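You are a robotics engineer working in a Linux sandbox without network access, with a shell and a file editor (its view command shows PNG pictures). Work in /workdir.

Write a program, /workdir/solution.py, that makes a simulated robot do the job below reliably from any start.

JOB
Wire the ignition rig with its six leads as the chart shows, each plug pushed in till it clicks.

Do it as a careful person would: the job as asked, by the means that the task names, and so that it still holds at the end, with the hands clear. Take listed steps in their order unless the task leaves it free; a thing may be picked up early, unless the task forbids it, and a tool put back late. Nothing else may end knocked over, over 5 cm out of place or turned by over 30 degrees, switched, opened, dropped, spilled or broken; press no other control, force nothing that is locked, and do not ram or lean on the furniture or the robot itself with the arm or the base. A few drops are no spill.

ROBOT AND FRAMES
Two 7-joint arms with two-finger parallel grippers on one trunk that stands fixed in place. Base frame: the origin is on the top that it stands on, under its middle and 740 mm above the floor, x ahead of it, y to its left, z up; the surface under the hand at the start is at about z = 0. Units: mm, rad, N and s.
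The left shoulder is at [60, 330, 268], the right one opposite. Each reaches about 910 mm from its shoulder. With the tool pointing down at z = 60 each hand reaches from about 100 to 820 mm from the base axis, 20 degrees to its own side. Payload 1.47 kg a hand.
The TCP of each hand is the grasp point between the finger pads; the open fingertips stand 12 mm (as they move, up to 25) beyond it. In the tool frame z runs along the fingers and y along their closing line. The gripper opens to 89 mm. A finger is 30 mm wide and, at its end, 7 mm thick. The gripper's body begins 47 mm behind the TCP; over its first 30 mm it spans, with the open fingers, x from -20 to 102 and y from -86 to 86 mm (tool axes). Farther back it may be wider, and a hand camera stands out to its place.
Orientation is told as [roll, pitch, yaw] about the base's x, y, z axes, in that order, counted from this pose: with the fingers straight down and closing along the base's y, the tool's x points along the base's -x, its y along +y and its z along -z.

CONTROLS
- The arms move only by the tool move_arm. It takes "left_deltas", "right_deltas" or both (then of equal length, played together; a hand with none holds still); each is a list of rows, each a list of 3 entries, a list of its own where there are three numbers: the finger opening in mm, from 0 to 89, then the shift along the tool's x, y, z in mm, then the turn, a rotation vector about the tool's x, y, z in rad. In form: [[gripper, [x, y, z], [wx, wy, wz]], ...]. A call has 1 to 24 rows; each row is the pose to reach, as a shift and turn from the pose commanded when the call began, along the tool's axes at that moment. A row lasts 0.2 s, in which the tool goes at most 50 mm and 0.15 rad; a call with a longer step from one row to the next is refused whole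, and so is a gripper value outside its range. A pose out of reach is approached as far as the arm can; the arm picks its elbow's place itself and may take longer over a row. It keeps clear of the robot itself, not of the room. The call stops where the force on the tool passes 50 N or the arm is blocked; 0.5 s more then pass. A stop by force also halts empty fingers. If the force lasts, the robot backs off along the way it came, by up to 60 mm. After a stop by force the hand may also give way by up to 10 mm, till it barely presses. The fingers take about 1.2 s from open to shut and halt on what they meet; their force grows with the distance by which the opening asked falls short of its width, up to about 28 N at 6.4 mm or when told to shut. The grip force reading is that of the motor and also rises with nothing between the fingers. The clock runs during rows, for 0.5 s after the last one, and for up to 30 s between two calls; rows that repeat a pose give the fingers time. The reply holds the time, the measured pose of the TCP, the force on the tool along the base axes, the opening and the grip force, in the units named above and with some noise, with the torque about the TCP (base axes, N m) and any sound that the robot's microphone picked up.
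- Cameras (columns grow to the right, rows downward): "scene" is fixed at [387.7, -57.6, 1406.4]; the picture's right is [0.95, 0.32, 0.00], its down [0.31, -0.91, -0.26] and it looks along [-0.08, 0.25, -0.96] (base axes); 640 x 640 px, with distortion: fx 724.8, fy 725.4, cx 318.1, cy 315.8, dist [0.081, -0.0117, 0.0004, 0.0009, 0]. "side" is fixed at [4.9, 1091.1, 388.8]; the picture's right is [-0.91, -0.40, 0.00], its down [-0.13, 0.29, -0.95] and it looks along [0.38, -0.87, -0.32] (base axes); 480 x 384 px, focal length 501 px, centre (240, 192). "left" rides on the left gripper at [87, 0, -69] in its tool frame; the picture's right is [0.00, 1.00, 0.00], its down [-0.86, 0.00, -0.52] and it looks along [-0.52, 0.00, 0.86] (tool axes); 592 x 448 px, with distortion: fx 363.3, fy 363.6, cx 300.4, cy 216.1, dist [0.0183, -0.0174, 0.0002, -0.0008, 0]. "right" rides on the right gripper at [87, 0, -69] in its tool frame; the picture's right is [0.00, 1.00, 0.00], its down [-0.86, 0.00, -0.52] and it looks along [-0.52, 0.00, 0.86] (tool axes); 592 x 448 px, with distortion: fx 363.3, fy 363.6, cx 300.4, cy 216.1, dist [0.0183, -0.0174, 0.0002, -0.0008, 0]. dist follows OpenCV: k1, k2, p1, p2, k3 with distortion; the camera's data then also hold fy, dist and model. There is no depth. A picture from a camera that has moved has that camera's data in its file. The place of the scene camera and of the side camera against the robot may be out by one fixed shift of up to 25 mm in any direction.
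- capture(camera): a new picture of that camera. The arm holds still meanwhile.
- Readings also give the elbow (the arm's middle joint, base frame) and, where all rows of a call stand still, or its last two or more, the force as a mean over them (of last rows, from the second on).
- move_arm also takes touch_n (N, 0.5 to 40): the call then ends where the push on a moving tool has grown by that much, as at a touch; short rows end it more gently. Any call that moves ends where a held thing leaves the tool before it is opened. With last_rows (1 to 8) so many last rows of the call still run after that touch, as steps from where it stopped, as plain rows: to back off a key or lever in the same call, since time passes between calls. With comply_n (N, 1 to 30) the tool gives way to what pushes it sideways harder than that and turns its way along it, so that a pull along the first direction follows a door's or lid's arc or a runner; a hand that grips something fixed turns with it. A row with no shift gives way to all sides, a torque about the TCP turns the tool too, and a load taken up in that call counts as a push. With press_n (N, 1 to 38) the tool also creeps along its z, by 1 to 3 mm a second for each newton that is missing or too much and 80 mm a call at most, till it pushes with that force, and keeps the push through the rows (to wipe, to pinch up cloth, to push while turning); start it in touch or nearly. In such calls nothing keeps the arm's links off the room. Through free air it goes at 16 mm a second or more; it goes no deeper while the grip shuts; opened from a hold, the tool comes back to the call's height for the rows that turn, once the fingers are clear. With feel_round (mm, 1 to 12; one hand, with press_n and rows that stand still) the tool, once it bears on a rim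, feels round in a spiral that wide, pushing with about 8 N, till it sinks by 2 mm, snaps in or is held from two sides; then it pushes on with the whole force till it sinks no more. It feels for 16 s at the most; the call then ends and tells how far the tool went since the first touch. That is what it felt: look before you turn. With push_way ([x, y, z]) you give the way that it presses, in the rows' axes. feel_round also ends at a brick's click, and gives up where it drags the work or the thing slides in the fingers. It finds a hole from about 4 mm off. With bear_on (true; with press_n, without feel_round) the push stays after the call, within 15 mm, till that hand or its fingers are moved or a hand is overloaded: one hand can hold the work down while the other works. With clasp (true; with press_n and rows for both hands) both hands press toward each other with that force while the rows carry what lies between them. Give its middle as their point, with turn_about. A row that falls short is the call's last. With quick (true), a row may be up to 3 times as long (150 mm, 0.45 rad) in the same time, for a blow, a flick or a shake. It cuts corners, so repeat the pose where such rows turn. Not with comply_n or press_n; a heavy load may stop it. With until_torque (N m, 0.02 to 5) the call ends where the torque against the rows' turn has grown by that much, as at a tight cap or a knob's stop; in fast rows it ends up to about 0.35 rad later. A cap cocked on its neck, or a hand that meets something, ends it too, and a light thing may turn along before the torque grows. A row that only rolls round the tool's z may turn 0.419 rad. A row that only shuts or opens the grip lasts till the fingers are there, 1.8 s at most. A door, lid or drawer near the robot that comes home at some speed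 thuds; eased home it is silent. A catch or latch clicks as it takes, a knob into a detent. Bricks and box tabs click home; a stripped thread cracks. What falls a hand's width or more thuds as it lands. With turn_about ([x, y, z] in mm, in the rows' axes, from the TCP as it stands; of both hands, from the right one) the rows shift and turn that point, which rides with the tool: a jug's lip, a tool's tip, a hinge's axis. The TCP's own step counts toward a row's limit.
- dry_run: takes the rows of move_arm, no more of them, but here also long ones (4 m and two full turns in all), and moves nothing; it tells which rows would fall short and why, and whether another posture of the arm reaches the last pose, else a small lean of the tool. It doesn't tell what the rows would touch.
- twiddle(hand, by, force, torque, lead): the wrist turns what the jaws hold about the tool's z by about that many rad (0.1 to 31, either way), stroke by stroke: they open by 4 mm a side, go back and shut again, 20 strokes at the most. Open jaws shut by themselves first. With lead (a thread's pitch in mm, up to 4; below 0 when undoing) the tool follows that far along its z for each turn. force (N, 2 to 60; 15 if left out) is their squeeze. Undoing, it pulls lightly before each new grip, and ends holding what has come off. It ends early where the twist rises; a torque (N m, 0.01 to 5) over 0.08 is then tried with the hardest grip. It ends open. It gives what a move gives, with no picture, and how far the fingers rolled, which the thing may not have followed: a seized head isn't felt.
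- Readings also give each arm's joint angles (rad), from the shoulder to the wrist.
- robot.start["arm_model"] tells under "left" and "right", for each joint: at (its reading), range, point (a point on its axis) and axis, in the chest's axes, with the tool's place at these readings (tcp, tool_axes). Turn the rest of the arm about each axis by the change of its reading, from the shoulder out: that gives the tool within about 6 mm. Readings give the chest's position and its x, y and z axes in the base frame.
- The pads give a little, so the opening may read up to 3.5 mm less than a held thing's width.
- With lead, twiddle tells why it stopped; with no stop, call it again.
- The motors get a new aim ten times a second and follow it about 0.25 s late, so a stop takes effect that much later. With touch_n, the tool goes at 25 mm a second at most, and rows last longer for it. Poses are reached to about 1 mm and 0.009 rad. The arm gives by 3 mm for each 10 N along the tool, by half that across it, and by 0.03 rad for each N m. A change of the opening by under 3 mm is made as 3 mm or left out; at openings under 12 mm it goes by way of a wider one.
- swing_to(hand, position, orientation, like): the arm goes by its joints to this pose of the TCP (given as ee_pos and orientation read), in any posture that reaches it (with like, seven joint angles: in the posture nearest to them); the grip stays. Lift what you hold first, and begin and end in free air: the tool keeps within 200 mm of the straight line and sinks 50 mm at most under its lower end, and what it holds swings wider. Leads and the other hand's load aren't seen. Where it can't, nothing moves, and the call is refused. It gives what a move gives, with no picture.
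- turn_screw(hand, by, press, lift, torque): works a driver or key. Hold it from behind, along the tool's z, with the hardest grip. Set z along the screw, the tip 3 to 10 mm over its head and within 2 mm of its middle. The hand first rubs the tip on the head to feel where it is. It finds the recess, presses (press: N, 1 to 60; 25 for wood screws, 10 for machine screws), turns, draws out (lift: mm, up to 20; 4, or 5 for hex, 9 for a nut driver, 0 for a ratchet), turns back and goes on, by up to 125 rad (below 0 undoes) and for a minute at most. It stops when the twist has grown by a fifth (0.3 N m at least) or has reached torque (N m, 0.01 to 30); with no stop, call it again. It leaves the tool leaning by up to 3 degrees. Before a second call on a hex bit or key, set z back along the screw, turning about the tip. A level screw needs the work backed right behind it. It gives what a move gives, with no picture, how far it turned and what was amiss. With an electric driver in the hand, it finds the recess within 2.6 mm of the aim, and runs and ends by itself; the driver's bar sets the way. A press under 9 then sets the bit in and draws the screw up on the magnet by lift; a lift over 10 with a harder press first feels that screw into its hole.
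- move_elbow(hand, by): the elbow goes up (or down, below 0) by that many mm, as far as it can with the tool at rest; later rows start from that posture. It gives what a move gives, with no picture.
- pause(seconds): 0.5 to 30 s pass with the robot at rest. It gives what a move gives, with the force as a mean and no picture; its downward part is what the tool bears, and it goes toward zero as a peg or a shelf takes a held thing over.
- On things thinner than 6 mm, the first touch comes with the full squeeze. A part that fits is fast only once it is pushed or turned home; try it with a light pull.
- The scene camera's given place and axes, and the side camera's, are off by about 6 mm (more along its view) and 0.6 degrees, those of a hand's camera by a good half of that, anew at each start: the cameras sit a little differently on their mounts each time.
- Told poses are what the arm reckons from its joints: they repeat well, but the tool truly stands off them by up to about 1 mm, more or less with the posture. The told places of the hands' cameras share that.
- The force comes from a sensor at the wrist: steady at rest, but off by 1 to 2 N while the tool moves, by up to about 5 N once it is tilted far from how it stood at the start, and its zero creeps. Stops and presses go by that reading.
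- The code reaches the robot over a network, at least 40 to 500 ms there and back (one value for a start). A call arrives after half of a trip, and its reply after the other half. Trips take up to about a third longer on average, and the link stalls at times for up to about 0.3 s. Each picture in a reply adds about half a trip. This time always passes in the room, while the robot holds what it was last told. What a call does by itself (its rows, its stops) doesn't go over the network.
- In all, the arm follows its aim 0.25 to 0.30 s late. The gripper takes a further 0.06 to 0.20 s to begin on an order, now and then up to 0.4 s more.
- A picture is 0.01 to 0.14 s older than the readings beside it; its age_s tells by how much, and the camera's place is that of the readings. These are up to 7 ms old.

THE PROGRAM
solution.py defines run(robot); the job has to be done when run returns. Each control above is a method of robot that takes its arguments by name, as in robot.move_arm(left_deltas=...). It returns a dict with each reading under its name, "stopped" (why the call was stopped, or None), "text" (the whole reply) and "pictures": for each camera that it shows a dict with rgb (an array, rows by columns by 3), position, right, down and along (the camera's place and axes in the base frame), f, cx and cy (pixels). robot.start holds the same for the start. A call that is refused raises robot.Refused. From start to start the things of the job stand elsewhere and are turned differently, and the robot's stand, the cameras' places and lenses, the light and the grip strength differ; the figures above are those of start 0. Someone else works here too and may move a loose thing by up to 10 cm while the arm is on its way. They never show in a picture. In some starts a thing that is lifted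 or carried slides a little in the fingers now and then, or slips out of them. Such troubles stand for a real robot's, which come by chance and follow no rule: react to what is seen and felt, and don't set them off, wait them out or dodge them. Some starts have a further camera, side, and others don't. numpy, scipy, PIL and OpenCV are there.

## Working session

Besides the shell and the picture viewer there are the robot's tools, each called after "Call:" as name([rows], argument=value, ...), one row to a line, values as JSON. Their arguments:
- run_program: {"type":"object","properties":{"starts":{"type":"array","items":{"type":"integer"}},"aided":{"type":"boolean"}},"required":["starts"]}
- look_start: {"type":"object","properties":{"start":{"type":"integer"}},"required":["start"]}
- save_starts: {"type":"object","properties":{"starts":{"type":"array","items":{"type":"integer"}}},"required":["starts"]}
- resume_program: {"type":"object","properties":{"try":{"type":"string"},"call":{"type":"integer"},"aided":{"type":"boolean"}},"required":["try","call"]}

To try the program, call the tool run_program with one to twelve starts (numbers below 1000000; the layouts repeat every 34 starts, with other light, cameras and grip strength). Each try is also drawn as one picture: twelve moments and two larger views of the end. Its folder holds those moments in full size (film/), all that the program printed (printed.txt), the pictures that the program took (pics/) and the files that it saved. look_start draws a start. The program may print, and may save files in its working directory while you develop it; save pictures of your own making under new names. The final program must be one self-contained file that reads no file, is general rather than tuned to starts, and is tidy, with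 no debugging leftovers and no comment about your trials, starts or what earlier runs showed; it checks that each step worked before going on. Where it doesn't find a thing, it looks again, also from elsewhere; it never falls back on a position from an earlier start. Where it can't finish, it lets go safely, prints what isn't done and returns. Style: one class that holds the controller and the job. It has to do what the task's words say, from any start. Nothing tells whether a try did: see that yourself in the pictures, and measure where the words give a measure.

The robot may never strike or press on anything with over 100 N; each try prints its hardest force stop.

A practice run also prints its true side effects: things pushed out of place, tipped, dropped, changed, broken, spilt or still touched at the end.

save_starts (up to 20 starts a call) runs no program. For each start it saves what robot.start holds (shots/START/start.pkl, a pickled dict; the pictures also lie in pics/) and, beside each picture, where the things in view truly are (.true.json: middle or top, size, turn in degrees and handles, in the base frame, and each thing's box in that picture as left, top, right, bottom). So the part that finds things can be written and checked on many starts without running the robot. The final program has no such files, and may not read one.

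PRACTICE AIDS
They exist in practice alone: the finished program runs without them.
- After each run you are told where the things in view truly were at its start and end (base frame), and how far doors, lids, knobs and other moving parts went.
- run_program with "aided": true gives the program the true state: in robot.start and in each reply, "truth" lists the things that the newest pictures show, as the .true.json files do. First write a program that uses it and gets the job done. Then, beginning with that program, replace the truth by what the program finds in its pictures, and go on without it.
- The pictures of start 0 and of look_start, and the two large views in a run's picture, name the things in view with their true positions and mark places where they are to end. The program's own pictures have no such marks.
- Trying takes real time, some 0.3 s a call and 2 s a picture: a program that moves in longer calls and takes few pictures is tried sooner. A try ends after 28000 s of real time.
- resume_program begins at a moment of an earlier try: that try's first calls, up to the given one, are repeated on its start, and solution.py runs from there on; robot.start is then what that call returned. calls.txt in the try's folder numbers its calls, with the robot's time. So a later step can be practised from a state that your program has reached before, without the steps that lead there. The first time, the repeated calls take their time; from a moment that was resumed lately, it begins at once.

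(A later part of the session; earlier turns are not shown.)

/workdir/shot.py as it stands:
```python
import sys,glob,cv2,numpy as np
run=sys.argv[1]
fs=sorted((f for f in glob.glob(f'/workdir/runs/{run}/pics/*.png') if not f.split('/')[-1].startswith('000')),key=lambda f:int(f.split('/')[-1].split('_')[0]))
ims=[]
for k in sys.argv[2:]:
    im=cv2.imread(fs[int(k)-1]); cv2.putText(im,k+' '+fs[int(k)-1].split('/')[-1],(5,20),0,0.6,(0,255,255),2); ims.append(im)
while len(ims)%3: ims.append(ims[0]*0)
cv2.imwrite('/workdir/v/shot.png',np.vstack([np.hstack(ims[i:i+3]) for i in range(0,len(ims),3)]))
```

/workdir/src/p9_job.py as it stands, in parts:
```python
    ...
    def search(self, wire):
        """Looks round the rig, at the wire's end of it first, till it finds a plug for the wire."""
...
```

```bash
cd /workdir; python t_press.py 012 bad 47 58 | cut -c1-300
```

```text
47 t=26.3 left orange to B s-65 lean 0
    miss(-0.1 1.2 -0.1) 0.28 slid(0.5 2.6 -0.2) tilt(6. 0.) 0.52 w12.7
         P(0,0) d2.6 0.2:6/2 0.2:8/3 0.1:10/2 0.0:15/3 9.9:18/4 9.7:21/4 AGAIN
    miss(0.1 1.6 -0.4) 0.31 slid(1.6 3.1 -0.4) tilt(8. 0.) 0.46 w13.2
         P(0,0) d2.6 0.4:3/1 0.2:8/1 0.1:10/1 -3.7:5/3 5.5:6/2 3.0:4/2 2.9:6/2 2.9:12/3 2.9:14/3 2.1:18/4 1.3:20/3 AGAIN
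    miss(0.2 0.4 -0.2) 0.39 slid(0.8 1.8 -0.2) tilt(6. 0.) 0.48 w12.7
         P(0,0) d2.5 0.7:6/2 0.6:8/3 0.6:10/2 0.5:14/3 P(2.2,0) d2.6 0.4:5/2 0.4:8/3 0.3:12/3 10.2:14/3 10.1:17/4 10.0:21/5 SH 1.1:0/0 0.1:0/0 -0.8:0/0 AGAIN
     False
47 t=499.3 left orange to B s35 lean -0
    miss(-0.0 0.5 0.3) 0.48 slid(-0.1 3.3 0.3) tilt(6. 0.) 0.56 w13.2
         P(0,0) d6.5 7.2:2/2 7.0:4/3 5.6:3/2 5.5:8/3 5.4:11/4 5.3:13/6 4.8:15/4 4.3:17/5 3.6:20/5 3.2:22/6 AGAIN
    miss(0.1 0.1 0.1) 0.55 slid(0.1 1.2 0.1) tilt(2. -0.) 0.55 w12.7
         P(0,0) d0.5 P(2.2,0) d0.4 P(-2.2,0) d4.4 8.5:6/3 8.3:7/3 6.0:4/1 5.5:7/2 5.7:10/3 5.6:14/5 5.2:15/4 4.4:17/5 4.0:19/5 3.6:20/4 3.0:22/5 AGAIN
    miss(-0.2 0.3 0.7) 0.55 slid(-0.7 6.3 0.6) tilt(10. -0.) 0.58 w12.7
         P(0,0) d7.4 5.6:4/1 5.5:6/1 5.5:9/2 5.1:13/4 4.6:15/4 4.1:17/4 3.4:18/4 2.9:20/4 2.5:22/5 RISE 4.03 SH 1.9:0/0 0.1:0/0 -1.0:0/0 RISE -1.33 AGAIN
     False
47 t=738.6 left orange to B s-65 lean 0
    miss(0.0 2.1 -0.3) 0.44 slid(3.5 2.2 -0.3) tilt(6. 0.) 0.58 w12.7
         P(0,0) d1.3 1.6:3/1 1.5:8/2 1.5:11/3 P(2.2,0) d1.4 1.4:6/2 1.4:8/2 1.3:11/3 P(-2.2,0) d5.9 7.2:6/2 5.1:3/2 4.4:6/2 4.4:8/3 4.2:13/4 3.8:14/3 3.2:17/4 2.7:19/4 1.9:22/3 AGAIN
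    miss(0.1 2.0 -0.5) 0.52 slid(1.3 2.4 -0.5) tilt(5. 0.) 0.56 w12.7
         P(0,0) d3.0 10.4:3/2 10.0:8/3 7.7:4/3 6.6:6/2 4.1:5/2 4.0:8/2 3.6:10/3 3.4:12/2 2.6:15/3 2.1:17/3 1.4:20/4 SNAP -2.7:12/1 True
47 t=1026.8 left orange to A s45 lean -0
    miss(0.8 0.1 0.6) 0.37 slid(0.8 3.1 0.7) tilt(-0. 0.) 0.45 w14.0
         P(0,0) d4.0 9.0:5/1 8.8:7/2 8.5:8/2 8.0:10/2 5.6:9/2 5.5:13/3 5.5:15/4 5.4:19/4 5.4:21/4 AGAIN
    miss(0.9 0.1 0.2) 0.43 slid(0.6 2.0 0.3) tilt(-2. -1.) 0.40 w14.0
         P(0,0) d6.1 6.9:0/3 6.6:4/3 5.6:5/3 5.6:7/3 5.5:10/3 5.5:12/4 5.4:16/4 5.2:18/3 5.0:22/4 AGAIN
    miss(0.6 0.1 0.2) 0.43 slid(0.5 2.5 0.3) tilt(-0. -1.) 0.41 w14.0
         P(0,0) d4.4 8.6:3/1 8.5:7/2 8.1:9/3 5.9:7/2 5.7:11/4 5.6:12/2 5.4:17/3 5.3:19/5 5.1:22/3 RISE 6.01 SH 7.8:4/1 7.8:6/1 7.7:8/1 6.9:11/1 6.5:14/2 6.3:15/2 5.9:18/3 5.9:20/4 SNAP 1.8:15/3 True
47 t=1641.4 left orange to 2 s35 lean 0
    miss(0.9 0.3 0.4) 0.66 slid(1.1 1.8 0.4) tilt(6. 0.) 0.72 w14.0
         P(0,0) d0.6 P(2.2,0) d0.4 P(-2.2,0) d3.7 8.9:6/2 8.4:8/2 7.9:10/3 6.2:9/2 5.7:12/3 5.7:15/2 5.4:17/3 5.3:21/3 AGAIN
    miss(1.1 0.0 -0.0) 0.63 slid(1.3 1.2 0.0) tilt(4. 0.) 0.64 w14.0
         P(0,0) d1.3 1.7:4/2 -0.7:4/2 8.6:5/3 7.8:8/2 5.6:6/2 5.6:8/1 5.4:13/2 4.5:14/3 4.2:16/2 2.9:17/2 SNAP -1.1:10/2 True
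47 t=2276.5 left orange to 3 s35 lean -0
    miss(-0.1 0.1 0.4) 0.48 slid(-0.2 0.8 0.3) tilt(1. -0.) 0.51 w13.2
         P(0,0) d2.6 0.2:2/2 -1.3:5/1 7.9:6/2 5.9:4/1 4.9:8/3 4.6:8/2 4.2:11/3 3.8:14/3 3.1:17/4 2.7:19/4 2.2:21/5 AGAIN
    miss(0.1 0.4 0.2) 0.55 slid(-0.5 7.8 0.2) tilt(11. -0.) 0.55 w12.7
         P(0,0) d5.3 7.8:5/1 7.0:7/2 4.4:4/2 3.9:6/2 3.2:10/3 2.4:12/3 1.7:16/5 1.6:15/3 SNAP -2.2:8/2 True
47 t=2721.9 left orange to 1 s-55 lean 0
    miss(-0.6 0.5 -0.6) 0.53 slid(-0.6 1.1 -0.6) tilt(5. -0.) 0.55 w13.2
         P(0,0) d3.8 9.1:3/1 7.3:2/0 6.3:4/1 6.2:9/2 6.1:12/2 5.4:16/3 4.5:18/2 4.2:19/3 3.3:21/2 AGAIN
    miss(-0.6 -0.5 -0.5) 0.56 slid(-1.4 0.1 -0.6) tilt(3. 0.) 0.57 w13.2
         P(0,0) d7.1 5.9:3/1 5.7:9/2 5.5:10/1 4.5:13/3 3.9:15/1 3.1:17/2 SNAP -0.8:11/1 True
58 t=766.4 left orange to 4 s-55 lean -0
     SLID  P(0,0) d6.4 6.5:2/3 5.6:3/2 4.5:5/3 4.2:8/2 3.9:10/2 2.9:15/2 2.6:17/2 2.4:20/2 AGAIN
    miss(0.7 0.3 -0.0) 0.74 slid(3.5 -0.5 -0.1) tilt(-0. 0.) 0.74 w12.7
         P(0,0) d8.7 4.4:4/1 4.3:9/2 4.2:12/2 3.7:16/1 3.2:20/2 AGAIN
    miss(0.8 0.6 0.1) 0.71 slid(3.7 -0.3 0.1) tilt(-0. 0.) 0.71 w12.7
         P(0,0) d9.0 4.1:4/1 4.0:9/1 3.7:11/1 3.3:14/2 2.8:18/3 1.9:21/1 SH 5.4:12/1 4.9:14/1 3.4:14/1 SNAP 2.1:15/1 True
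58 t=1374.6 left orange to 3 s35 lean 0
     SLID  P(0,0) d0.6 P(2.2,0) d0.9 P(-2.2,0) d0.3 P(0,2) d0.5 P(0,-2) d0.2 P(4.4,0) d4.0 9.0:5/2 8.7:7/2 8.5:9/1 8.0:12/1 6.6:13/2 6.3:18/3 6.2:21/3 AGAIN
    miss(-0.4 0.1 -0.3) 0.41 slid(-0.6 6.8 -0.9) tilt(8. -0.) 0.46 w13.3
         P(0,0) d0.6 P(2.2,0) d4.5 8.9:4/2 8.1:8/1 7.5:10/1 5.4:8/0 5.4:12/2 5.2:17/3 5.2:19/2 4.8:24/3 AGAIN
    miss(-0.3 0.2 -1.1) 0.44 slid(-1.6 10.0 -1.7) tilt(14. -1.) 0.42 w13.3
         P(0,0) d1.5 0.1:2/1 -0.9:4/1 8.6:6/1 8.0:8/2 5.5:5/2 5.3:9/2 5.4:12/1 5.1:16/2 4.8:19/3 4.5:22/3 RISE 6.33 SH 7.4:5/1 7.3:8/0 6.9:11/0 6.7:14/1 6.6:19/2 6.6:22/1 6.5:25/2 6.4:30/2 RISE 4.75 AGAIN
     False
58 t=2170.6 right blue to SW s45 lean 0
    miss(-0.3 0.1 1.0) 0.12 slid(-2.2 4.5 1.0) tilt(13. 0.) 0.15 w13.3
         P(0,0) d2.2 0.7:5/1 0.4:6/2 0.2:8/3 -1.1:10/3 3.5:11/2 3.0:12/2 2.7:14/3 2.5:15/2 2.0:18/3 1.9:20/2 1.7:21/3 AGAIN
    miss(-0.7 0.2 1.0) 0.23 slid(-0.7 2.0 1.1) tilt(5. 1.) 0.24 w12.7
         P(0,0) d1.0 P(2.2,0) d0.8 P(-2.2,0) d1.2 1.9:3/0 1.8:7/2 1.7:8/3 1.6:10/2 1.3:12/2 P(0,2) d1.6 1.4:3/0 1.2:7/2 1.1:8/3 0.6:11/2 0.3:12/2 P(0,-2) d2.0 0.8:3/1 0.7:7/3 0.6:9/3 0.4:11/3 -0.1:12/3 4.7:13/2 4.4:15/1 4.0:17/1 3.5:18/1 3.2:20/1 2.7:21/1 AGAIN
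    miss(0.3 0.1 1.9) 0.11 slid(-4.5 8.6 2.6) tilt(23. 2.) 0.27 w12.7
         P(0,0) d4.9 3.0:2/0 2.9:7/2 2.8:9/3 2.7:11/3 2.6:13/3 2.0:15/2 1.6:16/3 1.4:18/2 0.9:19/2 0.7:20/1 RISE 0. SH 0.8:-0/0 0.1:-0/0 -2.1:-0/0 RISE -0.13 AGAIN
     False
58 t=2476.1 right blue to SW s45 lean 0
    miss(2.1 -0.1 0.8) 0.48 slid(2.4 -0.2 0.8) tilt(3. -0.) 0.59 w12.7
         P(0,0) d-1.7 P(2.2,0) d-1.2 P(-2.2,0) d-0.4 P(0,2) d-0.0 P(0,-2) d0.9 P(4.4,0) d1.1 P(-4.4,0) d1.5 1.4:3/1 1.3:7/2 1.1:8/1 0.7:10/1 0.0:12/1 4.7:13/1 3.8:15/1 3.6:16/1 2.9:19/1 2.8:22/2 AGAIN
    miss(0.8 0.3 1.4) 0.30 slid(4.1 -0.8 1.5) tilt(-23. 1.) 0.34 w12.7
         P(0,0) d3.5 4.4:5/1 4.3:7/2 4.3:8/2 3.9:11/2 3.6:13/2 3.4:14/2 3.1:16/2 2.8:18/1 2.3:21/2 AGAIN
    miss(0.3 0.2 1.1) 0.27 slid(1.6 9.5 1.8) tilt(10. 3.) 0.34 w13.3
         P(0,0) d5.7 2.3:9/3 2.2:10/3 2.2:14/3 2.1:16/4 1.4:18/3 1.2:21/5 RISE 2.09 SH 1.2:0/1 0.2:0/0 -2.1:0/1 RISE 1.06 AGAIN
     False
```

```bash
cd /workdir; sed -n '222,290p' runs/012_start47/printed.txt | grep -v " press " | cut -c1-200; python shot.py 012_start47 21 22 23 66 67 68
```

```text
 605.0    AGAIN False
 608.1    in hand [-0.13  0.42  0.27] 0.47 [-0.51  6.    0.13] [ 9. -0.] 0.55 13.2 pic 61
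 609.4    in hand [-0.51  0.45  0.26] 0.50 [-1.05  7.03  0.09] [11. -0.] 0.58 13.2 pic 62
 609.4    circling [7 7 7 7 7 7 7 7 7 7 7 7 7 7 7 7 7 7 7 7 7 7 7 7]
 623.9    in hand [0.15 0.14 0.12] 0.55 [0.12 1.2  0.13] [ 2. -0.] 0.55 12.7 pic 63
 623.9    socket [ 0.64 -0.55  0.29] 6
 623.9    circling [7 7 7 7 7 7 7 6 7]
 633.2    stop: ['stopped in row 9 (left hand): the force '] [ 0.1 -0.9  0.8] [-0.44  0.79 12.51] [ 0.38 -0.05 -0.09  2.65  1.44  0.38  1.1 ]
 633.2    probe (0, 0) depth 0.5 [-0.3  -0.73 -0.35]
 637.5    stop: ['stopped in row 8 (left hand): the force '] [0.1 0.  0.9] [ 0.34  0.23 12.61] [ 0.37 -0.05 -0.09  2.65  1.43  0.39  1.09]
 637.5    probe (2.2, 0) depth 0.4 [-0.7  0.   0. ]
 642.5    stop: ['stopped in row 12 (left hand): the force'] [ 0.1 -0.4  1.6] [-0.32  0.54  8.71] [ 0.37 -0.03 -0.09  2.64  1.43  0.39  1.09]
 642.5    probe (-2.2, 0) depth 4.4 [-1.4  -0.45 -0.41]
 653.7    AGAIN False
 656.8    in hand [0.08 0.73 0.63] 0.51 [-0.33  6.53  0.44] [ 9. -0.] 0.54 12.7 pic 64
 658.2    in hand [0.02 0.37 0.86] 0.47 [-0.25  5.14  0.8 ] [9. 0.] 0.55 12.7 pic 65
 658.2    circling [7 7 7 7 7 7 7 7 7 7 7 7 7 7 7 7 7 7 7 7 7 7 7 7]
 679.0    in hand [-0.24  0.26  0.67] 0.55 [-0.67  6.26  0.59] [10. -0.] 0.58 12.7 pic 66
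 679.0    socket [ 0.52 -0.12  0.45] 5
 679.0    circling [6 7 7 7 7 7 6 4 6]
 691.5    stop: ['stopped in row 16 (left hand): the force'] [ 0.8 -0.5  0.8] [ 0.68 -0.95  5.53] [ 0.32 -0.02 -0.04  2.64  1.49  0.39  1.03]
 691.5    probe (0, 0) depth 7.4 [-0.3  -0.61  0.21]
 700.9    rise [ 0.14 -0.08  4.03] 0.54 1 pic 67 []
 706.5    shoulder width 8.1 [-0.1  0.   0. ]
 710.0    shoulder at -0.4 8.1 [ 0.   0.1 -0.2]
 712.8    shoulder end -4.0 8.1 [0.  0.  0.2]
 715.0    rise [-0.86 -0.56 -1.33] 0.08 1 pic 68 []
 718.8    AGAIN False
 718.8 RESULT B False 0.0
 729.0 look left [-10. 183.  21.] cost 0.3
 738.6    refined [ 410.2   155.22   -0.56 -784.59] [-0.23  1.47  7.48  6.29 -4.11 -0.44]
 738.6    plug orange [ 23.1 243.1   7.1] az 98 pitch 0 support 0.83
 738.6    plug orange [155.2 293.    7.1] az -74 pitch -0 support 0.91
 738.6    plug orange [115.  281.3   7.1] az -74 pitch 0 support 0.91
 738.6    plug red [-113.6  253.5    7.1] az -107 pitch 0 support 0.87
 738.6    plug red [-153.6  265.4    7.1] az -107 pitch 0 support 0.86
 738.6    cord [array([-114.,  254.,    7.]), array([-154.,  265.,    7.])] score 0.47 top 8
 738.6    cord [array([115., 281.,   7.]), array([155., 293.,   7.])] score 0.45 top 8
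 738.6 plan left orange [115. 281.   7.] to B slant -65 lean 0 twist -20 back 30 height 110 cost 2.0 (hold 1.8)
 750.4    seen 45 [ 1.58  0.   -0.42] [-0.    0.05] support 0.87 2 pic 73
 752.7    seen 14 [ 0.14  0.01 -0.08] [-0.    0.05] support 0.88 3 pic 74
 755.9    at plug [-0.55  0.86  0.12] [0.1 0.2 0.8]
 757.5    width 13.2 27.9
 766.7    in hand [ 0.24  1.02 -0.26] 0.53 [ 1.49  1.04 -0.21] [2. 1.] 0.54 12.7 pic 75
```

View /workdir/v/shot.png

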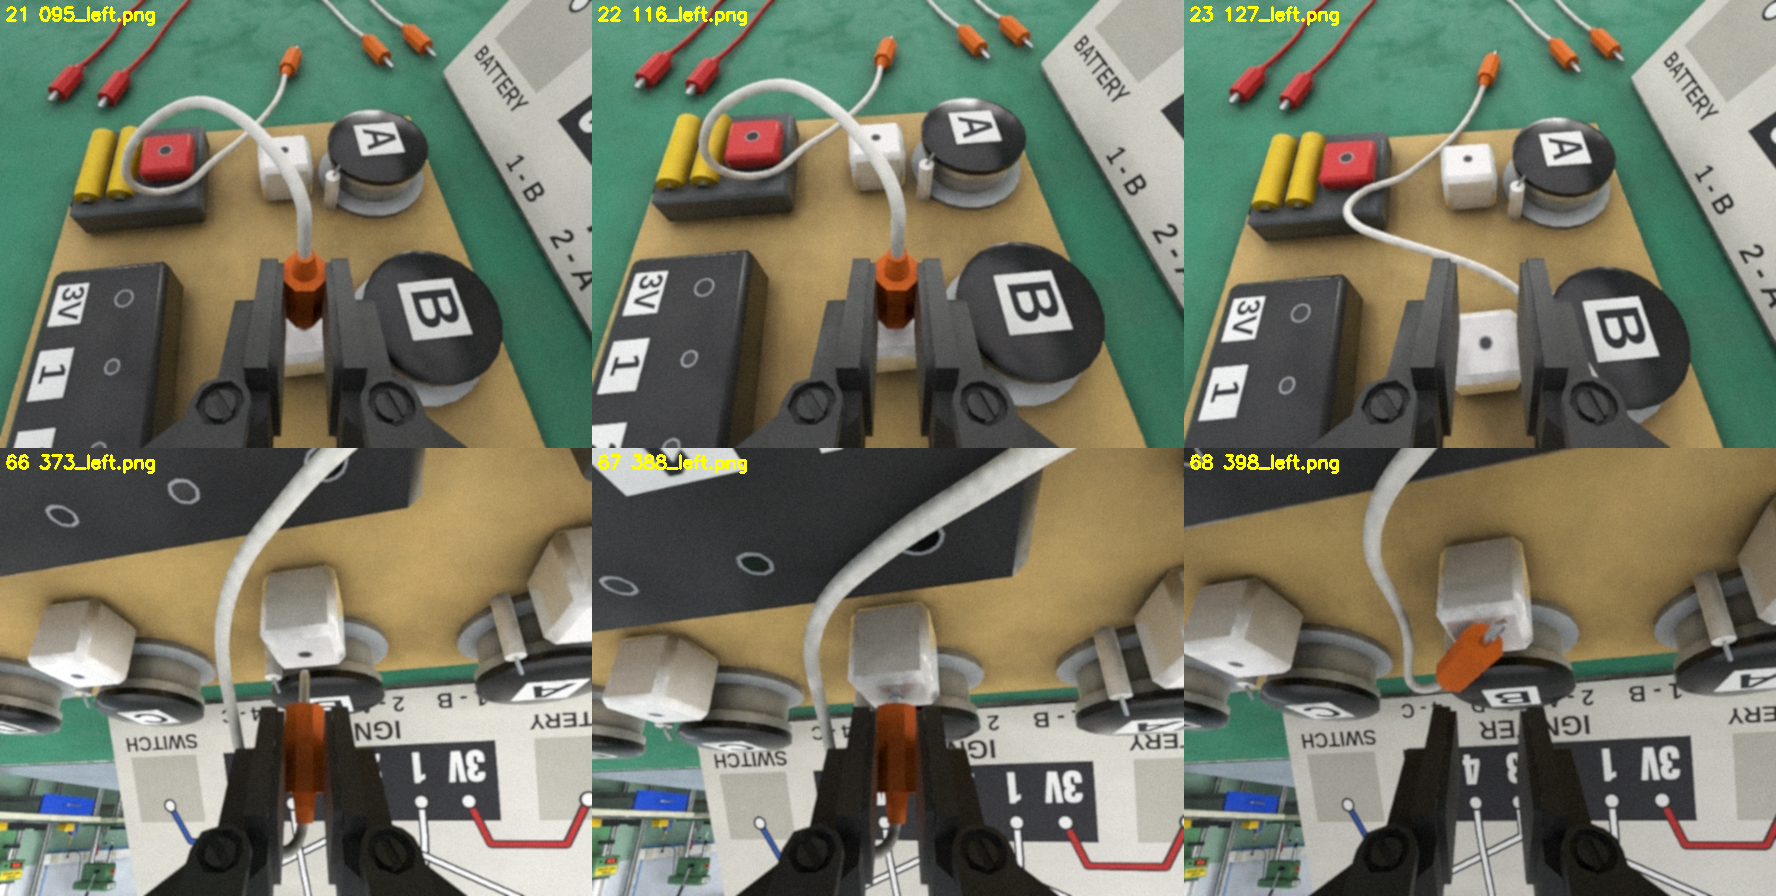

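```bash
cd /workdir; cat > t_peak.py <<'E'
import sys,re,numpy as np
run=sys.argv[1]
for n in [int(a) for a in sys.argv[2:]]:
    out=[]; P=[]; sh=False
    for l in open(f'runs/{run}_start{n}/printed.txt'):
        m=re.search(r' plan (\w+) (\w+) .* to (\S+) slant (-?\d+) lean (-?\d+)',l)
        if m: sock=m[3][:3]
        m=re.search(r'in hand \[(.*?)\] (\S+) \[(.*?)\] \[(.*?)\] (\S+) (\S+)',l)
        if m: tilt=m[4].split()[0]; P=[]; sh=False
        m=re.search(r'press (\S+) \[(.*?)\]',l)
        if m and not sh: f=[float(x) for x in m[2].split()]; P.append((float(m[1]),f[2],np.hypot(*f[:2])))
        if 'shoulder at' in l: sh=True
        if ('AGAIN' in l or 'RESULT' in l) and P:
            P=np.array(P); i=P[:,1].argmax(); out.append('%s:%.0f@%.1f/%.0f%s'%(sock,P[i,1],P[i,0],P[i,2],'X' if 'AGAIN' in l else 'S' if sh else '')); P=[]
    print(n,*out)
E
python t_peak.py 012 36 42 43 46 47 49 50 51 53 54 56 58; grep -h "width" runs/012_start*/printed.txt | grep -v shoulder | awk '{print $4}' | sort -n | uniq -c | head -30
```

```text
36 B:14@2.3/3 1:14@2.9/3 A:21@0.4/2X A:20@-0.1/3S 2:14@2.8/1 bat:13@2.8/2 bat:14@2.9/2 3V:15@2.9/2 C:15@2.0/4 C:18@1.8/4 4:21@4.1/2X 4:21@2.7/2X 4:21@1.7/3S D:20@1.7/4X D:15@2.2/3 3:21@3.1/4X 3:16@3.9/4 swi:15@2.3/2 SW:15@1.8/4
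42 B:22@3.1/2X B:15@2.3/1 B:13@2.4/3 1:13@3.1/2 A:18@2.7/2 2:16@2.2/2 2:14@2.9/2 bat:14@2.9/2 3V:15@2.6/4 C:13@3.1/3 4:14@2.5/2 D:14@2.8/2 3:16@2.5/4 swi:14@3.0/1 SW:15@2.3/2
43 B:14@2.2/4 1:12@-0.2/1S A:14@2.7/3 2:14@2.3/2 bat:15@2.1/2 3V:15@0.9/2 C:14@2.3/2 4:16@2.0/2 D:15@3.0/2 3:16@2.4/3 swi:14@2.8/2 SW:14@1.9/4
46 B:15@1.9/2 1:14@2.8/2 A:19@-0.2/3X A:22@-0.1/3X A:21@-0.2/4X A:22@0.1/4S 2:13@2.8/1 bat:13@2.4/1 3V:13@2.3/2 C:15@2.6/2 4:16@1.8/2 D:14@2.7/3 3:14@2.8/3 swi:13@2.9/1 SW:15@2.4/3
47 B:21@9.7/4X B:20@1.3/3X B:21@10.0/5X B:17@2.4/3 B:22@3.2/6X B:22@3.0/5X B:22@2.5/5X B:22@1.9/3X B:20@1.4/4 1:14@2.3/1 A:21@5.4/4X A:22@5.0/4X A:22@5.1/3S A:14@2.2/4 2:21@5.3/3X 2:17@2.9/2 C:15@2.0/3 4:14@2.6/4 D:16@2.1/5 3:21@2.2/5X 3:16@1.7/5 swi:14@3.0/2 SW:14@2.3/3 1:21@3.3/2X 1:17@3.1/2 bat:14@2.2/3 3V:15@2.4/3
49 B:14@2.4/3 1:14@2.8/3 A:15@2.3/1 2:14@2.5/4 bat:15@2.9/1 3V:13@2.5/3 C:14@1.2/3 4:14@2.8/3 D:14@1.1/3 3:20@2.4/4X 3:22@3.4/4X 3:21@3.6/3S swi:15@2.2/4 SW:14@3.3/2
50 B:13@2.5/1 1:23@3.8/2X 1:20@3.0/3X 1:16@2.7/3 A:14@1.9/2 2:20@2.7/2 bat:15@1.9/3 3V:15@2.3/4 C:15@2.2/4 4:12@2.9/1 D:15@2.4/3 3:16@2.5/1 swi:15@2.7/2 SW:15@2.4/2
51 B:17@3.8/2 1:22@4.9/2X 1:22@3.6/2X 1:23@2.4/2S A:15@2.8/2 A:14@3.0/1 2:13@2.8/1 bat:20@0.1/2 3V:23@2.4/2X 3V:20@3.1/1X 3V:17@2.8/1 C:20@2.6/3X C:20@2.2/4 4:22@3.7/2X 4:19@2.6/2 D:14@2.5/2 3:12@3.3/1 swi:14@3.1/2 SW:13@3.0/1
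53 B:15@2.2/3 1:14@2.4/4 A:15@2.0/3 2:12@3.2/1 bat:14@2.4/3 3V:15@2.4/3 C:15@1.5/4 4:16@2.2/2 D:14@2.6/3 3:18@3.9/1 swi:14@2.5/2 SW:14@1.3/3
54 B:14@4.0/2 1:14@2.5/4 A:15@1.9/3 2:14@3.4/1 bat:14@2.7/2 3V:15@3.2/3 C:13@2.7/2 4:20@2.8/3X 4:20@2.6/3X 4:15@2.9/2 D:15@1.2/3 3:15@2.8/2 swi:14@2.5/1 SW:14@4.0/2
56 B:14@2.6/3 1:16@2.8/2 A:15@2.2/2 2:15@2.7/2 bat:14@3.2/1 3V:15@2.0/4 C:14@0.8/4 4:15@2.1/2 D:16@2.4/3 3:14@2.7/2 swi:14@2.7/3 SW:13@2.9/3
58 B:15@0.6/3 1:16@1.8/1 A:14@1.2/2 2:18@3.9/2 bat:14@3.0/4 3V:16@2.4/3 C:14@2.4/2 4:20@2.4/2X 4:20@3.2/2X 4:21@1.9/1S D:16@1.7/2 3:21@6.2/3X 3:24@4.8/3X 3:22@4.5/3X D:19@3.3/1 swi:13@2.5/2 SW:21@1.7/3X SW:21@2.7/1X SW:20@0.7/1X SW:22@2.8/2X SW:21@2.3/2X SW:21@1.2/5X swi:14@2.3/3 SW:15@2.3/3
      1 20.5
      1 21.9
      1 22.1
      2 22.5
      1 22.6
      3 22.7
      1 22.8
      1 23.1
      1 23.2
      1 23.4
      1 23.5
      1 23.6
      3 23.7
      2 23.8
      1 23.9
      3 24.0
      1 24.1
      1 24.2
      1 24.3
      1 24.4
      1 25.8
      1 26.8
      1 27.1
      3 27.2
      6 27.3
      5 27.4
     14 27.5
     16 27.6
     13 27.7
     26 27.8
```

```bash
cd /workdir; python t_press.py 012 all 43 | grep -A3 "to 1 " | cut -c1-300; python t_press.py 012 all 51 | grep -A3 "to battery" | cut -c1-300; python t_press.py 012 all 42 | grep -A3 "to 3V" | cut -c1-300;  python t_press.py 010 all 0 1 2 3 4 5 6 7 11 15 | grep -B2 " SH " | cut -c1-330; cat src/p3_plugs.py | sed -n 95,200p
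```

```text
43 t=105.8 left orange to 1 s-65 lean -21
    miss(0.0 1.6 -0.2) 0.51 slid(-0.0 2.6 -0.2) tilt(5. 0.) 0.57 w14.0
         P(0,0) d10.5 1.2:8/0 0.1:11/2 -0.2:12/1 SH 6.4:6/0 6.2:9/1 6.0:11/1 5.1:14/1 SNAP 1.4:8/0 True
43 t=243.2 left orange to A s35 lean 0
51 t=876.5 left red to battery s35 lean 0
    miss(0.4 0.2 0.2) 0.68 slid(0.3 0.6 0.3) tilt(-1. 0.) 0.73 w12.8
         P(0,0) d2.3 0.3:6/1 -0.5:7/1 3.6:9/1 2.8:12/2 2.4:14/1 1.1:14/1 0.7:17/2 0.1:20/2 SNAP -2.4:16/1 True
51 t=1053.9 left red to 3V s35 lean 0
42 t=850.3 left red to 3V s45 lean 0
     SLID  P(0,0) d0.3 P(2.2,0) d0.6 P(-2.2,0) d0.1 P(0,2) d0.2 P(0,-2) d0.2 P(4.4,0) d0.5 P(-4.4,0) d0.5 P(2.2,2) d0.8 P(-2.2,-2) d0.5 P(2.2,-2) d1.0 P(-2.2,2) d0.5 False
42 t=980.8 left red to 3V s35 lean -0
    miss(0.2 0.1 -0.2) 0.51 slid(0.1 0.5 -0.2) tilt(0. -0.) 0.54 w13.1
         P(0,0) d3.2 4.6:3/2 4.4:6/3 3.9:9/2 3.4:12/3 2.6:15/4 0.3:12/2 SNAP -0.2:14/2 RISE 1.21 True
42 t=1097.4 left orange to C s35 lean 0
         P(0,0) d6.2 6.5:3/2 5.4:3/2 4.9:5/2 4.3:7/2 3.5:10/2 3.0:13/2 2.5:15/1 SNAP -1.3:8/1 RISE -0.17 True
0 t=294.1 left orange to 2 s-55 lean -0
     SLID  P(0,0) d12.1 0.3:7/0 -0.3:11/1 SH 6.8:4/0 6.4:10/1 5.5:14/1 SNAP 3.0:8/1 True
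--
0 t=464.7 left red to 3V s45 lean -20
    miss(-0.2 0.1 0.5) 0.48 slid(-0.2 0.5 0.6) tilt(0. -0.) 0.47 w14.0
         P(0,0) d2.3 0.3:6/2 -0.9:7/2 3.7:9/1 2.9:13/1 2.1:16/2 0.5:14/1 0.4:17/2 -1.3:19/2 RISE 1.6 SH 4.3:10/1 3.9:16/2 3.7:19/2 3.5:23/3 3.2:26/2 3.1:33/4 3.0:36/4 RISE 1.62 AGAIN
--
         P(0,0) d1.9 1.1:3/1 0.4:7/2 0.1:8/2 -0.6:11/1 3.5:14/1 SNAP 0.7:8/1 RISE 3.13 AGAIN
    miss(-0.2 -0.1 0.2) 0.23 slid(3.2 1.4 0.3) tilt(5. 0.) 0.45 w12.9
         P(0,0) d-0.9 P(2.2,0) d-0.4 P(-2.2,0) d4.8 2.8:5/0 2.9:8/1 2.6:10/1 1.9:12/2 0.9:14/3 -0.1:16/4 RISE 0.79 SH 1.6:0/0 -0.5:0/0 RISE 0.13 AGAIN
--
2 t=1107.5 right blue to SW s35 lean 0
    miss(0.3 0.1 0.4) 0.67 slid(0.2 -0.3 0.4) tilt(-2. -2.) 0.68 w13.2
         P(0,0) d1.8 1.1:4/0 0.9:5/1 -0.3:7/1 4.3:9/2 3.5:10/2 3.1:12/3 2.8:14/2 2.7:14/2 2.4:16/3 1.9:19/4 1.8:20/3 RISE 4.41 SH 2.4:3/1 1.6:4/2 1.3:5/2 0.5:6/1 0.3:9/1 0.3:11/1 0.1:12/1 -0.2:13/1 RISE 7.26 AGAIN
    miss(-0.2 0.1 0.9) 0.29 slid(-5.3 -0.4 1.7) tilt(-6. 2.) 0.48 w13.2
         P(0,0) d7.9 -0.2:4/2 RISE 6.7 SH 1.9:0/1 -0.2:0/1 RISE 0.2 AGAIN
--
3 t=95.2 left orange to 1 s55 lean -0
    miss(-0.3 -0.3 0.2) 0.48 slid(-0.5 -0.9 0.3) tilt(-5. 1.) 0.54 w13.1
         P(0,0) d6.9 6.2:0/1 5.2:4/1 4.9:6/2 4.8:11/2 4.6:16/2 4.1:18/1 3.7:22/2 RISE 5.31 SH 7.2:7/1 7.1:9/1 6.3:12/1 5.5:14/2 SNAP 2.0:2/0 RISE -0.34 True
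--
         P(0,0) d7.7 5.8:2/1 4.6:3/1 3.9:5/2 3.4:7/2 2.6:9/2 2.2:11/2 1.5:14/3 SNAP -2.1:8/0 True
3 t=251.9 left orange to 2 s-55 lean -0
     SLID  P(0,0) d8.7 4.4:3/1 2.8:3/1 2.5:6/1 2.3:8/1 1.4:12/1 1.2:14/2 0.5:18/2 -0.2:19/3 SH 7.7:3/1 7.7:6/1 6.9:10/2 6.4:11/2 6.0:14/2 SNAP 2.3:8/1 True
--
3 t=846.1 left orange to D s45 lean 0
    miss(0.4 -0.1 0.0) 0.69 slid(0.4 -0.1 0.0) tilt(1. 0.) 0.68 w13.1
         P(0,0) d6.0 6.7:3/2 5.4:4/1 4.9:6/2 4.3:8/3 3.8:10/2 3.3:13/3 2.9:16/4 2.3:18/3 1.3:19/4 -1.5:15/1 RISE 1.98 SH 4.1:7/2 3.9:10/2 3.8:14/3 SNAP 2.2:15/2 RISE 1.31 True
--
4 t=878.2 left orange to 3 s55 lean 0
    miss(-0.4 -0.2 -0.3) 0.58 slid(-0.2 -0.8 -0.3) tilt(-3. -1.) 0.58 w13.3
         P(0,0) d4.3 8.2:5/2 7.4:7/1 5.2:5/1 4.4:7/2 3.8:10/2 3.1:12/1 2.8:14/2 2.2:16/1 0.5:17/1 0.2:19/1 -0.1:24/1 RISE 2.22 SH 4.5:12/0 4.1:14/1 3.8:17/1 3.5:20/2 SNAP 3.0:23/1 RISE 1.7 True
--
4 t=1212.2 right blue to SW s45 lean 0
    miss(-0.7 0.1 0.4) 0.67 slid(-0.7 1.5 0.4) tilt(3. 1.) 0.64 w13.3
         P(0,0) d1.7 0.8:5/1 0.3:6/1 -0.8:8/2 3.9:9/2 3.6:11/1 2.8:13/2 2.3:16/3 2.1:17/2 1.7:21/4 RISE 3.66 SH 8.7:4/1 8.6:6/0 8.5:8/1 8.2:12/1 8.0:14/1 8.0:16/1 7.4:19/1 7.4:21/1 7.3:23/1 7.2:26/2 7.0:28/1 6.9:31/0 6.7:32/1 6.3:33/2 6.1:35/2 7.2:5/1 7.1:8/0 7.0:10/1 6.7:13/2 6.5:15/2 6.4:17/2 6.2:19/2 5.2:22/3 5.0:24/2 RISE 7.
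--
6 t=843.5 right orange to 4 s55 lean 0
    miss(0.8 -0.1 0.3) 0.56 slid(0.9 0.9 0.4) tilt(1. -0.) 0.57 w13.2
         P(0,0) d0.3 P(2.2,0) d0.4 P(-2.2,0) d7.5 5.4:3/1 5.2:9/1 5.0:12/1 4.5:14/2 3.7:16/2 3.3:19/3 2.4:20/2 RISE 3.72 SH 5.9:7/1 6.0:9/1 5.5:14/1 5.0:16/1 SNAP 1.0:10/1 RISE -0.28 True
--
11 t=2073.6 right red to battery s35 lean 0
    miss(0.7 0.2 -0.6) 0.52 slid(0.4 0.6 -0.6) tilt(-2. 0.) 0.50 w13.6
         P(0,0) d1.2 1.1:3/0 0.4:4/1 -0.7:7/0 4.2:11/0 3.8:12/1 3.7:15/1 3.6:18/1 2.9:22/2 RISE 4.9 SH 9.6:5/1 9.2:9/1 8.7:9/1 7.7:12/1 6.6:14/2 6.5:18/2 6.7:20/2 7.1:24/1 7.0:28/1 6.9:32/1 6.8:34/0 6.2:34/4 5.2:34/7 4.4:35/9 3.1:35/12 1.3:33/13 0.7:36/12 0.6:40/11 RISE 0. AGAIN
--
15 t=1192.1 right blue to SW s45 lean -21
    miss(0.3 -0.0 -0.3) 0.38 slid(0.0 -3.0 -0.3) tilt(-6. -1.) 0.36 w14.0
         P(0,0) d1.1 P(2.2,0) d2.2 0.5:6/2 0.2:7/1 -0.8:8/1 3.6:12/2 3.1:15/3 2.6:18/4 2.1:20/3 0.8:21/4 RISE 4.52 SH 7.8:5/1 7.7:8/1 7.5:10/1 7.3:15/2 6.7:17/2 4.0:10/1 SNAP 2.7:13/3 RISE -0.18 True
        weights = np.r_[np.full(3, 1 / trust[0]), np.full(2, 1 / trust[1]), 3.0]

        def pose(x):
            frame = guess @ self.turn(x[3:5] @ guess[1:]).T
            return middle + x[:3] + frame[0] * BODY_LENGTH / 2, frame

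        def misses(x):
            place, frame = pose(x)
            errors = [((self.project(view, place + points @ frame) - pixels) * normals).sum(1) + x[5]
                      for view, (points, normals, pixels, _) in zip(views, edges)]
            return np.concatenate(errors + [x * weights, bounds(place, frame[0]) if bounds else []])

        x = np.zeros(6)
        for reach in (5, 3, 1.5):
            edges = [self.outline_edges(view, colour, *pose(x), side is not None, reach) for view in views]
            counts = np.cumsum([len(edge[0]) for edge in edges])
            for _ in range(4):
                errors = misses(x)
                slopes = np.stack([(misses(x + step) - errors) / 1e-3 for step in np.eye(6) * 1e-3], 1)
                weight = np.where(np.arange(len(errors)) < counts[-1], 1 / (1 + (errors / (0.35 * reach)) ** 2), 1)
                x = x - np.linalg.solve(slopes.T @ (slopes * weight[:, None]), slopes.T @ (errors * weight))
        hits = [part.sum() for part in np.split(abs(misses(x)) < 1.0, counts)]
        shares = sorted((hit / edge[3] for hit, edge in zip(hits, edges) if edge[3] >= 15), reverse=True)
        place, frame = pose(x)
        return Item(colour=colour, front=place, axis=frame[0], views=len(shares),
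                    support=float(np.mean(shares[:max(2, len(shares) - 1)])) if shares else 0.0)

    def settled(self, views, plug):
        """The plug fitted again as lying on the table, if it is about that low."""
        def lowest(front, axis):
            return min(front[2] - BODY_LENGTH * max(axis[2], 0) - PLUG_RADIUS * np.hypot(*axis[:2]),
                       front[2] + PIN_LENGTH[plug.colour] * axis[2] - 1.3)

        if lowest(plug.front, plug.axis) > 4:
            return plug
        flat = abs(plug.axis[2]) < 0.09
        return self.fit_plug(views, plug.colour, plug.front, plug.axis, self.across(plug.axis)[0] if flat else None,
                             bounds=lambda front, axis: [30 * lowest(front, axis), 1000 * flat * axis[2]])

    def plug_guesses(self, views, colour, seed):
        """The likeliest (front, axis) of a plug that has this point inside its body."""
        axes = np.array([np.cos(pitch) * self.heading(angle) - np.sin(pitch) * UP
                         for pitch in np.radians([-50, -25, 0, 20, 40, 60, 75, 88])
                         for angle in np.linspace(0, 2 * np.pi, max(1, int(26 * np.cos(pitch))), endpoint=False)])
        shifts = np.arange(5.0, 24, 3)
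        fronts = (seed + shifts[:, None, None] * axes).reshape(-1, 3)
        axes = np.tile(axes, (len(shifts), 1))
        along, radius = np.array([-2.5, -7, -14, -21, -26, -33]), np.array([2.5, 5.5, 5.5, 5.5, 3.5, 2.7])
        score = np.zeros(len(axes))
        for view in views:
            maps, sight = self.colour_maps(view, colour), seed - self.placed(view)[0]
            scale = view.focal[0] / np.linalg.norm(sight)
            pixels = self.project(view, fronts[:, None] + along[:, None] * axes[:, None])
            inside = np.minimum(self.sample(maps.depth, pixels) / (radius * scale), 1).mean(1)
            side = self.unit(np.cross(axes, sight))
            ahead = np.cross(self.unit(sight), side)
            bulge = 7 * abs(axes @ self.unit(sight))[:, None]
            rim = [fronts + s * axes + sign * 9.5 * side for s in (-4, -14, -24) for sign in (-1, 1)]
            rim += [fronts + (bulge + 3) * ahead + sign * 3 * side for sign in (-1, 0, 1)]
            rim += [fronts - BODY_LENGTH * axes - (bulge + 4) * ahead + sign * 6 * side for sign in (-1, 1)]
            outside = self.sample(maps.mask * maps.known, self.project(view, np.stack(rim, 1))).mean(1)
            score += inside - outside
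        lowest = np.minimum(fronts[:, 2], fronts[:, 2] - BODY_LENGTH * axes[:, 2])
        score -= 0.1 * np.maximum(4 - lowest, 0)
        guesses = []
        for i in np.argsort(-score)[:200]:
            if len(guesses) < 3 and score[i] > score.max() - 0.5 and all(axes[i] @ axis < 0.8 for _, axis in guesses):
                guesses.append((fronts[i], axes[i]))
        return guesses

    def plug_seeds(self, views, colour):
        """Points that lie well inside this colour in two pictures or more, the best first."""
        heights = np.r_[6.5:170:3.0]
        points = []
        for view in views:
            maps, eye = self.colour_maps(view, colour), self.placed(view)[0]
            depth = maps.depth * maps.known
            ridge = (depth >= cv2.dilate(depth, np.ones((3, 3))) - 0.5) & (depth > 2.8 * view.focal[0] / eye[2])
            pixels = np.argwhere(ridge)[:, ::-1]
            if len(pixels):
                pixels = pixels[np.unique(pixels // 4, axis=0, return_index=True)[1]]
                rays = self.rays(view, pixels)
                rays = rays[rays[:, 2] < -0.3]
                points.append((eye + rays[:, None] * ((heights - eye[2]) / rays[:, 2:])[..., None]).reshape(-1, 3))
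        if not points:
            return np.zeros((0, 3))
        points = np.concatenate(points)
        points = points[(abs(self.to_rig(points)[:, :2]) < (560, 640)).all(1)]
        votes, score = np.zeros(len(points)), -points[:, 2] / 600
        for view in views:
            maps, pixels = self.colour_maps(view, colour), self.project(view, points)
            size = self.sample(maps.depth, pixels) * np.linalg.norm(points - self.placed(view)[0], axis=1) / view.focal[0]
            known = self.sample(maps.known, pixels) > 0.5
            votes += known & (size > 3)
            score += np.where(known, np.minimum(size / 6.5, 1) - 0.4, 0)
        keep = (votes >= 2) & (score > 0.25)
        return points[keep][np.argsort(-score[keep])]

    def find_plugs(self, views, colour):
        """The loose plugs of this colour that two or more of the pictures show."""
        seeds, fits = self.plug_seeds(views, colour), []
        seated, plugs = [plug for plug in self.seated.values() if plug.colour == colour], []
        for plug in seated:
            seeds = seeds[sum(self.covers(view, plug, seeds).astype(int) for view in views) < 2]
        for _ in range(16):
            if not len(seeds):
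```

```bash
cd /workdir; ls runs/012_start51 | grep -v stock_ | grep -v hand_; ls runs/012_start51/film; head -5 runs/012_start51/calls.txt | cut -c1-200; for s in 36 42 43 46 47 49 50 51 53 54 56 58; do python t_press.py 012 all $s | grep -E "True" | sed -E 's/.* ([-0-9.]+:[-0-9]+\/[0-9]+ [-0-9.]+:[-0-9]+\/[0-9]+ SNAP.*)/\1/' | sed -E 's/\/[0-9]+//g; s/ True//; s/SNAP/S/' | tr '\n' '|' | cut -c1-420; echo; done
```

```text
calls.txt
film
film.png
pics
printed.txt
solution.py
00_0s.png
01_50s.png
02_111s.png
03_189s.png
04_305s.png
05_476s.png
06_661s.png
07_899s.png
08_1112s.png
09_1381s.png
10_1699s.png
11_2015s.png
1 3.3 s swing_to
2 5.1 s swing_to
3 7.8 s swing_to
4 8.1 s capture
5 10.0 s move_arm
3.1:11 2.3:14 S -1.2:8|3.3:12 2.9:14 S -0.5:8|3.8:23 3.7:27 S 4.2:4|3.3:11 2.8:14 S -0.6:8|2.8:13 0.4:10 S -1.5:11|3.2:12 2.9:14 S -0.5:8|3.8:12 2.9:15 S -0.4:9|2.1:13 2.0:15 S -2.1:10|2.6:17 1.8:18 S -2.0:14|5.7:13 3.3:8 S 1.6:9|2.5:12 2.2:15 S -1.8:9|4.3:15 3.9:16 S -0.0:12|3.0:13 2.3:15 S -1.8:8|2.3:14 1.8:15 S -1.9:11|

3.4:12 2.3:15 S -1.4:8|3.2:10 2.4:13 S -0.8:8|3.1:13 1.2:8 S -1.4:8|3.5:17 2.7:18 S -1.6:10|2.8:14 2.2:16 S -1.2:10|3.2:12 2.9:14 S -0.6:8|3.6:10 2.9:14 S -0.2:8|2.6:15 0.3:12 S -0.2:14 RISE 1.21|3.1:13 1.1:8 S -1.2:8|2.5:14 2.1:9 S -1.6:9|3.1:12 2.8:14 S -1.0:8|2.7:14 2.5:16 S -1.3:11|3.7:11 3.0:14 S -0.8:8|3.0:12 2.3:15 S -0.6:9|

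2.7:12 2.2:14 S -1.9:8|6.0:11 5.1:14 S 1.4:8|2.8:13 2.7:14 S -1.5:10|2.8:12 2.3:14 S -1.7:8|2.8:12 2.1:15 S -1.9:10|1.9:12 0.9:15 S -2.1:8|2.8:12 2.3:14 S -1.6:8|2.5:14 2.0:16 S -1.3:9|4.0:11 3.0:15 S -0.2:8|2.7:14 2.4:16 S -1.5:11|3.4:11 2.8:14 S -0.2:9|2.4:12 1.9:14 S -1.8:8|

2.3:13 1.9:15 S -1.6:9|2.8:14 0.3:8 S -1.4:9|4.5:12 4.2:14 S 3.3:17 RISE 2.68|3.2:11 2.8:13 S -0.3:8|2.7:12 2.4:13 S -1.0:11|2.3:13 0.0:8 S -2.0:8|2.8:13 2.6:15 S -1.4:8|2.9:12 1.8:16 S -1.6:10|2.7:14 1.2:10 S -1.6:12|3.0:14 2.8:14 S -1.7:11|3.1:12 2.9:13 S -0.7:8|2.9:13 2.4:15 S -1.3:10|

3.0:14 2.4:17 S -1.5:10|2.1:17 1.4:20 S -2.7:12|3.2:11 2.3:14 S -0.8:8|5.9:18 5.9:20 S 1.8:15|2.6:13 2.2:14 S -1.5:11|4.2:16 2.9:17 S -1.1:10|2.8:13 2.0:15 S -1.6:8|3.2:12 2.6:14 S -1.0:8|3.1:13 2.1:16 S -0.9:8|1.7:16 1.6:15 S -2.2:8|3.6:12 3.0:14 S -0.3:8|2.6:12 2.3:14 S -0.8:9|3.9:15 3.1:17 S -0.8:11|2.8:11 2.2:14 S -1.2:8|3.3:12 2.4:15 S -1.3:9|

2.9:12 2.4:14 S -1.1:8|3.5:11 2.8:14 S -0.3:8|2.8:12 2.3:15 S -1.4:9|2.9:13 2.5:14 S -1.6:10|3.8:11 2.9:15 S -0.4:8|3.0:11 2.5:13 S -0.5:8|1.9:12 1.2:14 S -2.3:8|3.2:12 2.8:14 S -0.9:8|1.6:12 1.1:14 S -2.5:8|6.5:14 6.0:16 S 2.2:11|2.8:11 2.2:15 S -0.8:8|3.3:14 0.9:8 S -0.7:11|

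3.1:10 2.5:13 S -0.8:8|3.2:13 2.7:16 S -1.2:9|2.4:12 1.9:14 S -2.2:8|3.4:17 2.7:20 S -1.7:11|2.7:14 1.9:15 S -1.6:12|2.7:14 2.3:15 S -1.6:11|2.7:13 2.2:15 S -1.5:9|2.9:12 1.9:9 S -1.4:9|2.9:13 2.4:15 S -1.6:9|3.0:14 2.5:16 S -1.3:9|3.5:12 2.7:15 S -0.7:8|2.8:13 2.4:15 S -1.7:8|

4.6:14 3.8:17 S 0.0:8|6.2:17 5.7:21 S 1.9:12|3.5:12 2.8:15 S -1.4:9|3.0:14 -0.1:10 S|3.2:11 2.8:13 S -0.5:8|0.7:17 0.1:20 S -2.4:16|2.8:17 0.6:14 S -0.5:15|2.7:17 2.2:20 S -2.1:13|3.1:15 2.6:19 S -1.4:10|3.2:12 2.5:14 S -1.4:10|3.5:11 3.3:12 S -0.5:8|3.6:12 3.1:14 S -0.1:8|3.0:13 0.5:8 S -1.4:9|

2.7:13 2.2:15 S -1.8:9|3.2:12 2.4:14 S -1.1:9|2.6:14 2.0:15 S -1.7:10|4.2:10 3.2:12 S -0.2:8|2.8:13 2.4:14 S -1.8:9|3.0:12 2.4:15 S -1.3:10|2.2:12 1.5:15 S -2.4:9|2.4:14 2.2:16 S -1.8:10|3.3:12 2.6:14 S -0.8:7|3.9:18 2.8:18 S -0.8:12|2.9:12 2.5:14 S -0.9:8|1.8:12 1.3:14 S -2.0:8|

4.2:12 4.0:14 S 0.0:8|3.1:11 2.5:14 S -0.6:8|2.1:14 1.9:15 S -2.0:10|4.7:13 3.4:14 S -0.5:8|3.6:11 2.7:14 S -1.1:8|3.9:12 3.2:15 S 0.2:9|3.2:11 2.7:13 S -0.9:8|3.4:12 2.9:15 S -1.0:9|2.0:12 1.2:15 S -2.5:10|3.3:13 2.8:15 S -1.0:10|2.7:14 2.5:14 S -1.5:8|4.5:12 4.0:14 S -0.0:9|

3.1:12 2.6:14 S -1.2:8|3.1:14 2.8:16 S -0.9:11|2.8:12 2.2:15 S -1.9:9|3.4:12 2.7:15 S -1.1:8|3.7:12 3.2:14 S -0.3:8|2.9:13 2.0:15 S -0.4:10|1.4:12 0.8:14 S -2.7:8|2.8:12 2.1:15 S -1.5:8|2.8:14 2.4:16 S -1.6:10|3.2:12 2.7:14 S -0.8:8|3.3:11 2.7:14 S -1.5:8|3.4:12 2.9:13 S 0.0:8|

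1.1:13 0.6:15 S -3.3:10|2.5:14 1.8:16 S -1.9:9|1.4:12 1.2:14 S -2.8:8|3.9:18 2.5:18 S -1.6:10|3.5:12 3.0:14 S 0.2:8|3.0:13 2.4:16 S -1.5:8|2.9:12 2.4:14 S -1.4:8|4.9:14 3.4:14 S 2.1:15|2.3:14 1.7:16 S -2.4:10|3.6:17 3.3:19 S -0.8:11|3.0:12 2.5:13 S -0.6:8|3.1:11 2.3:14 S -1.4:8|2.3:15 0.6:15 S -0.5:15 RISE 0.33|
```

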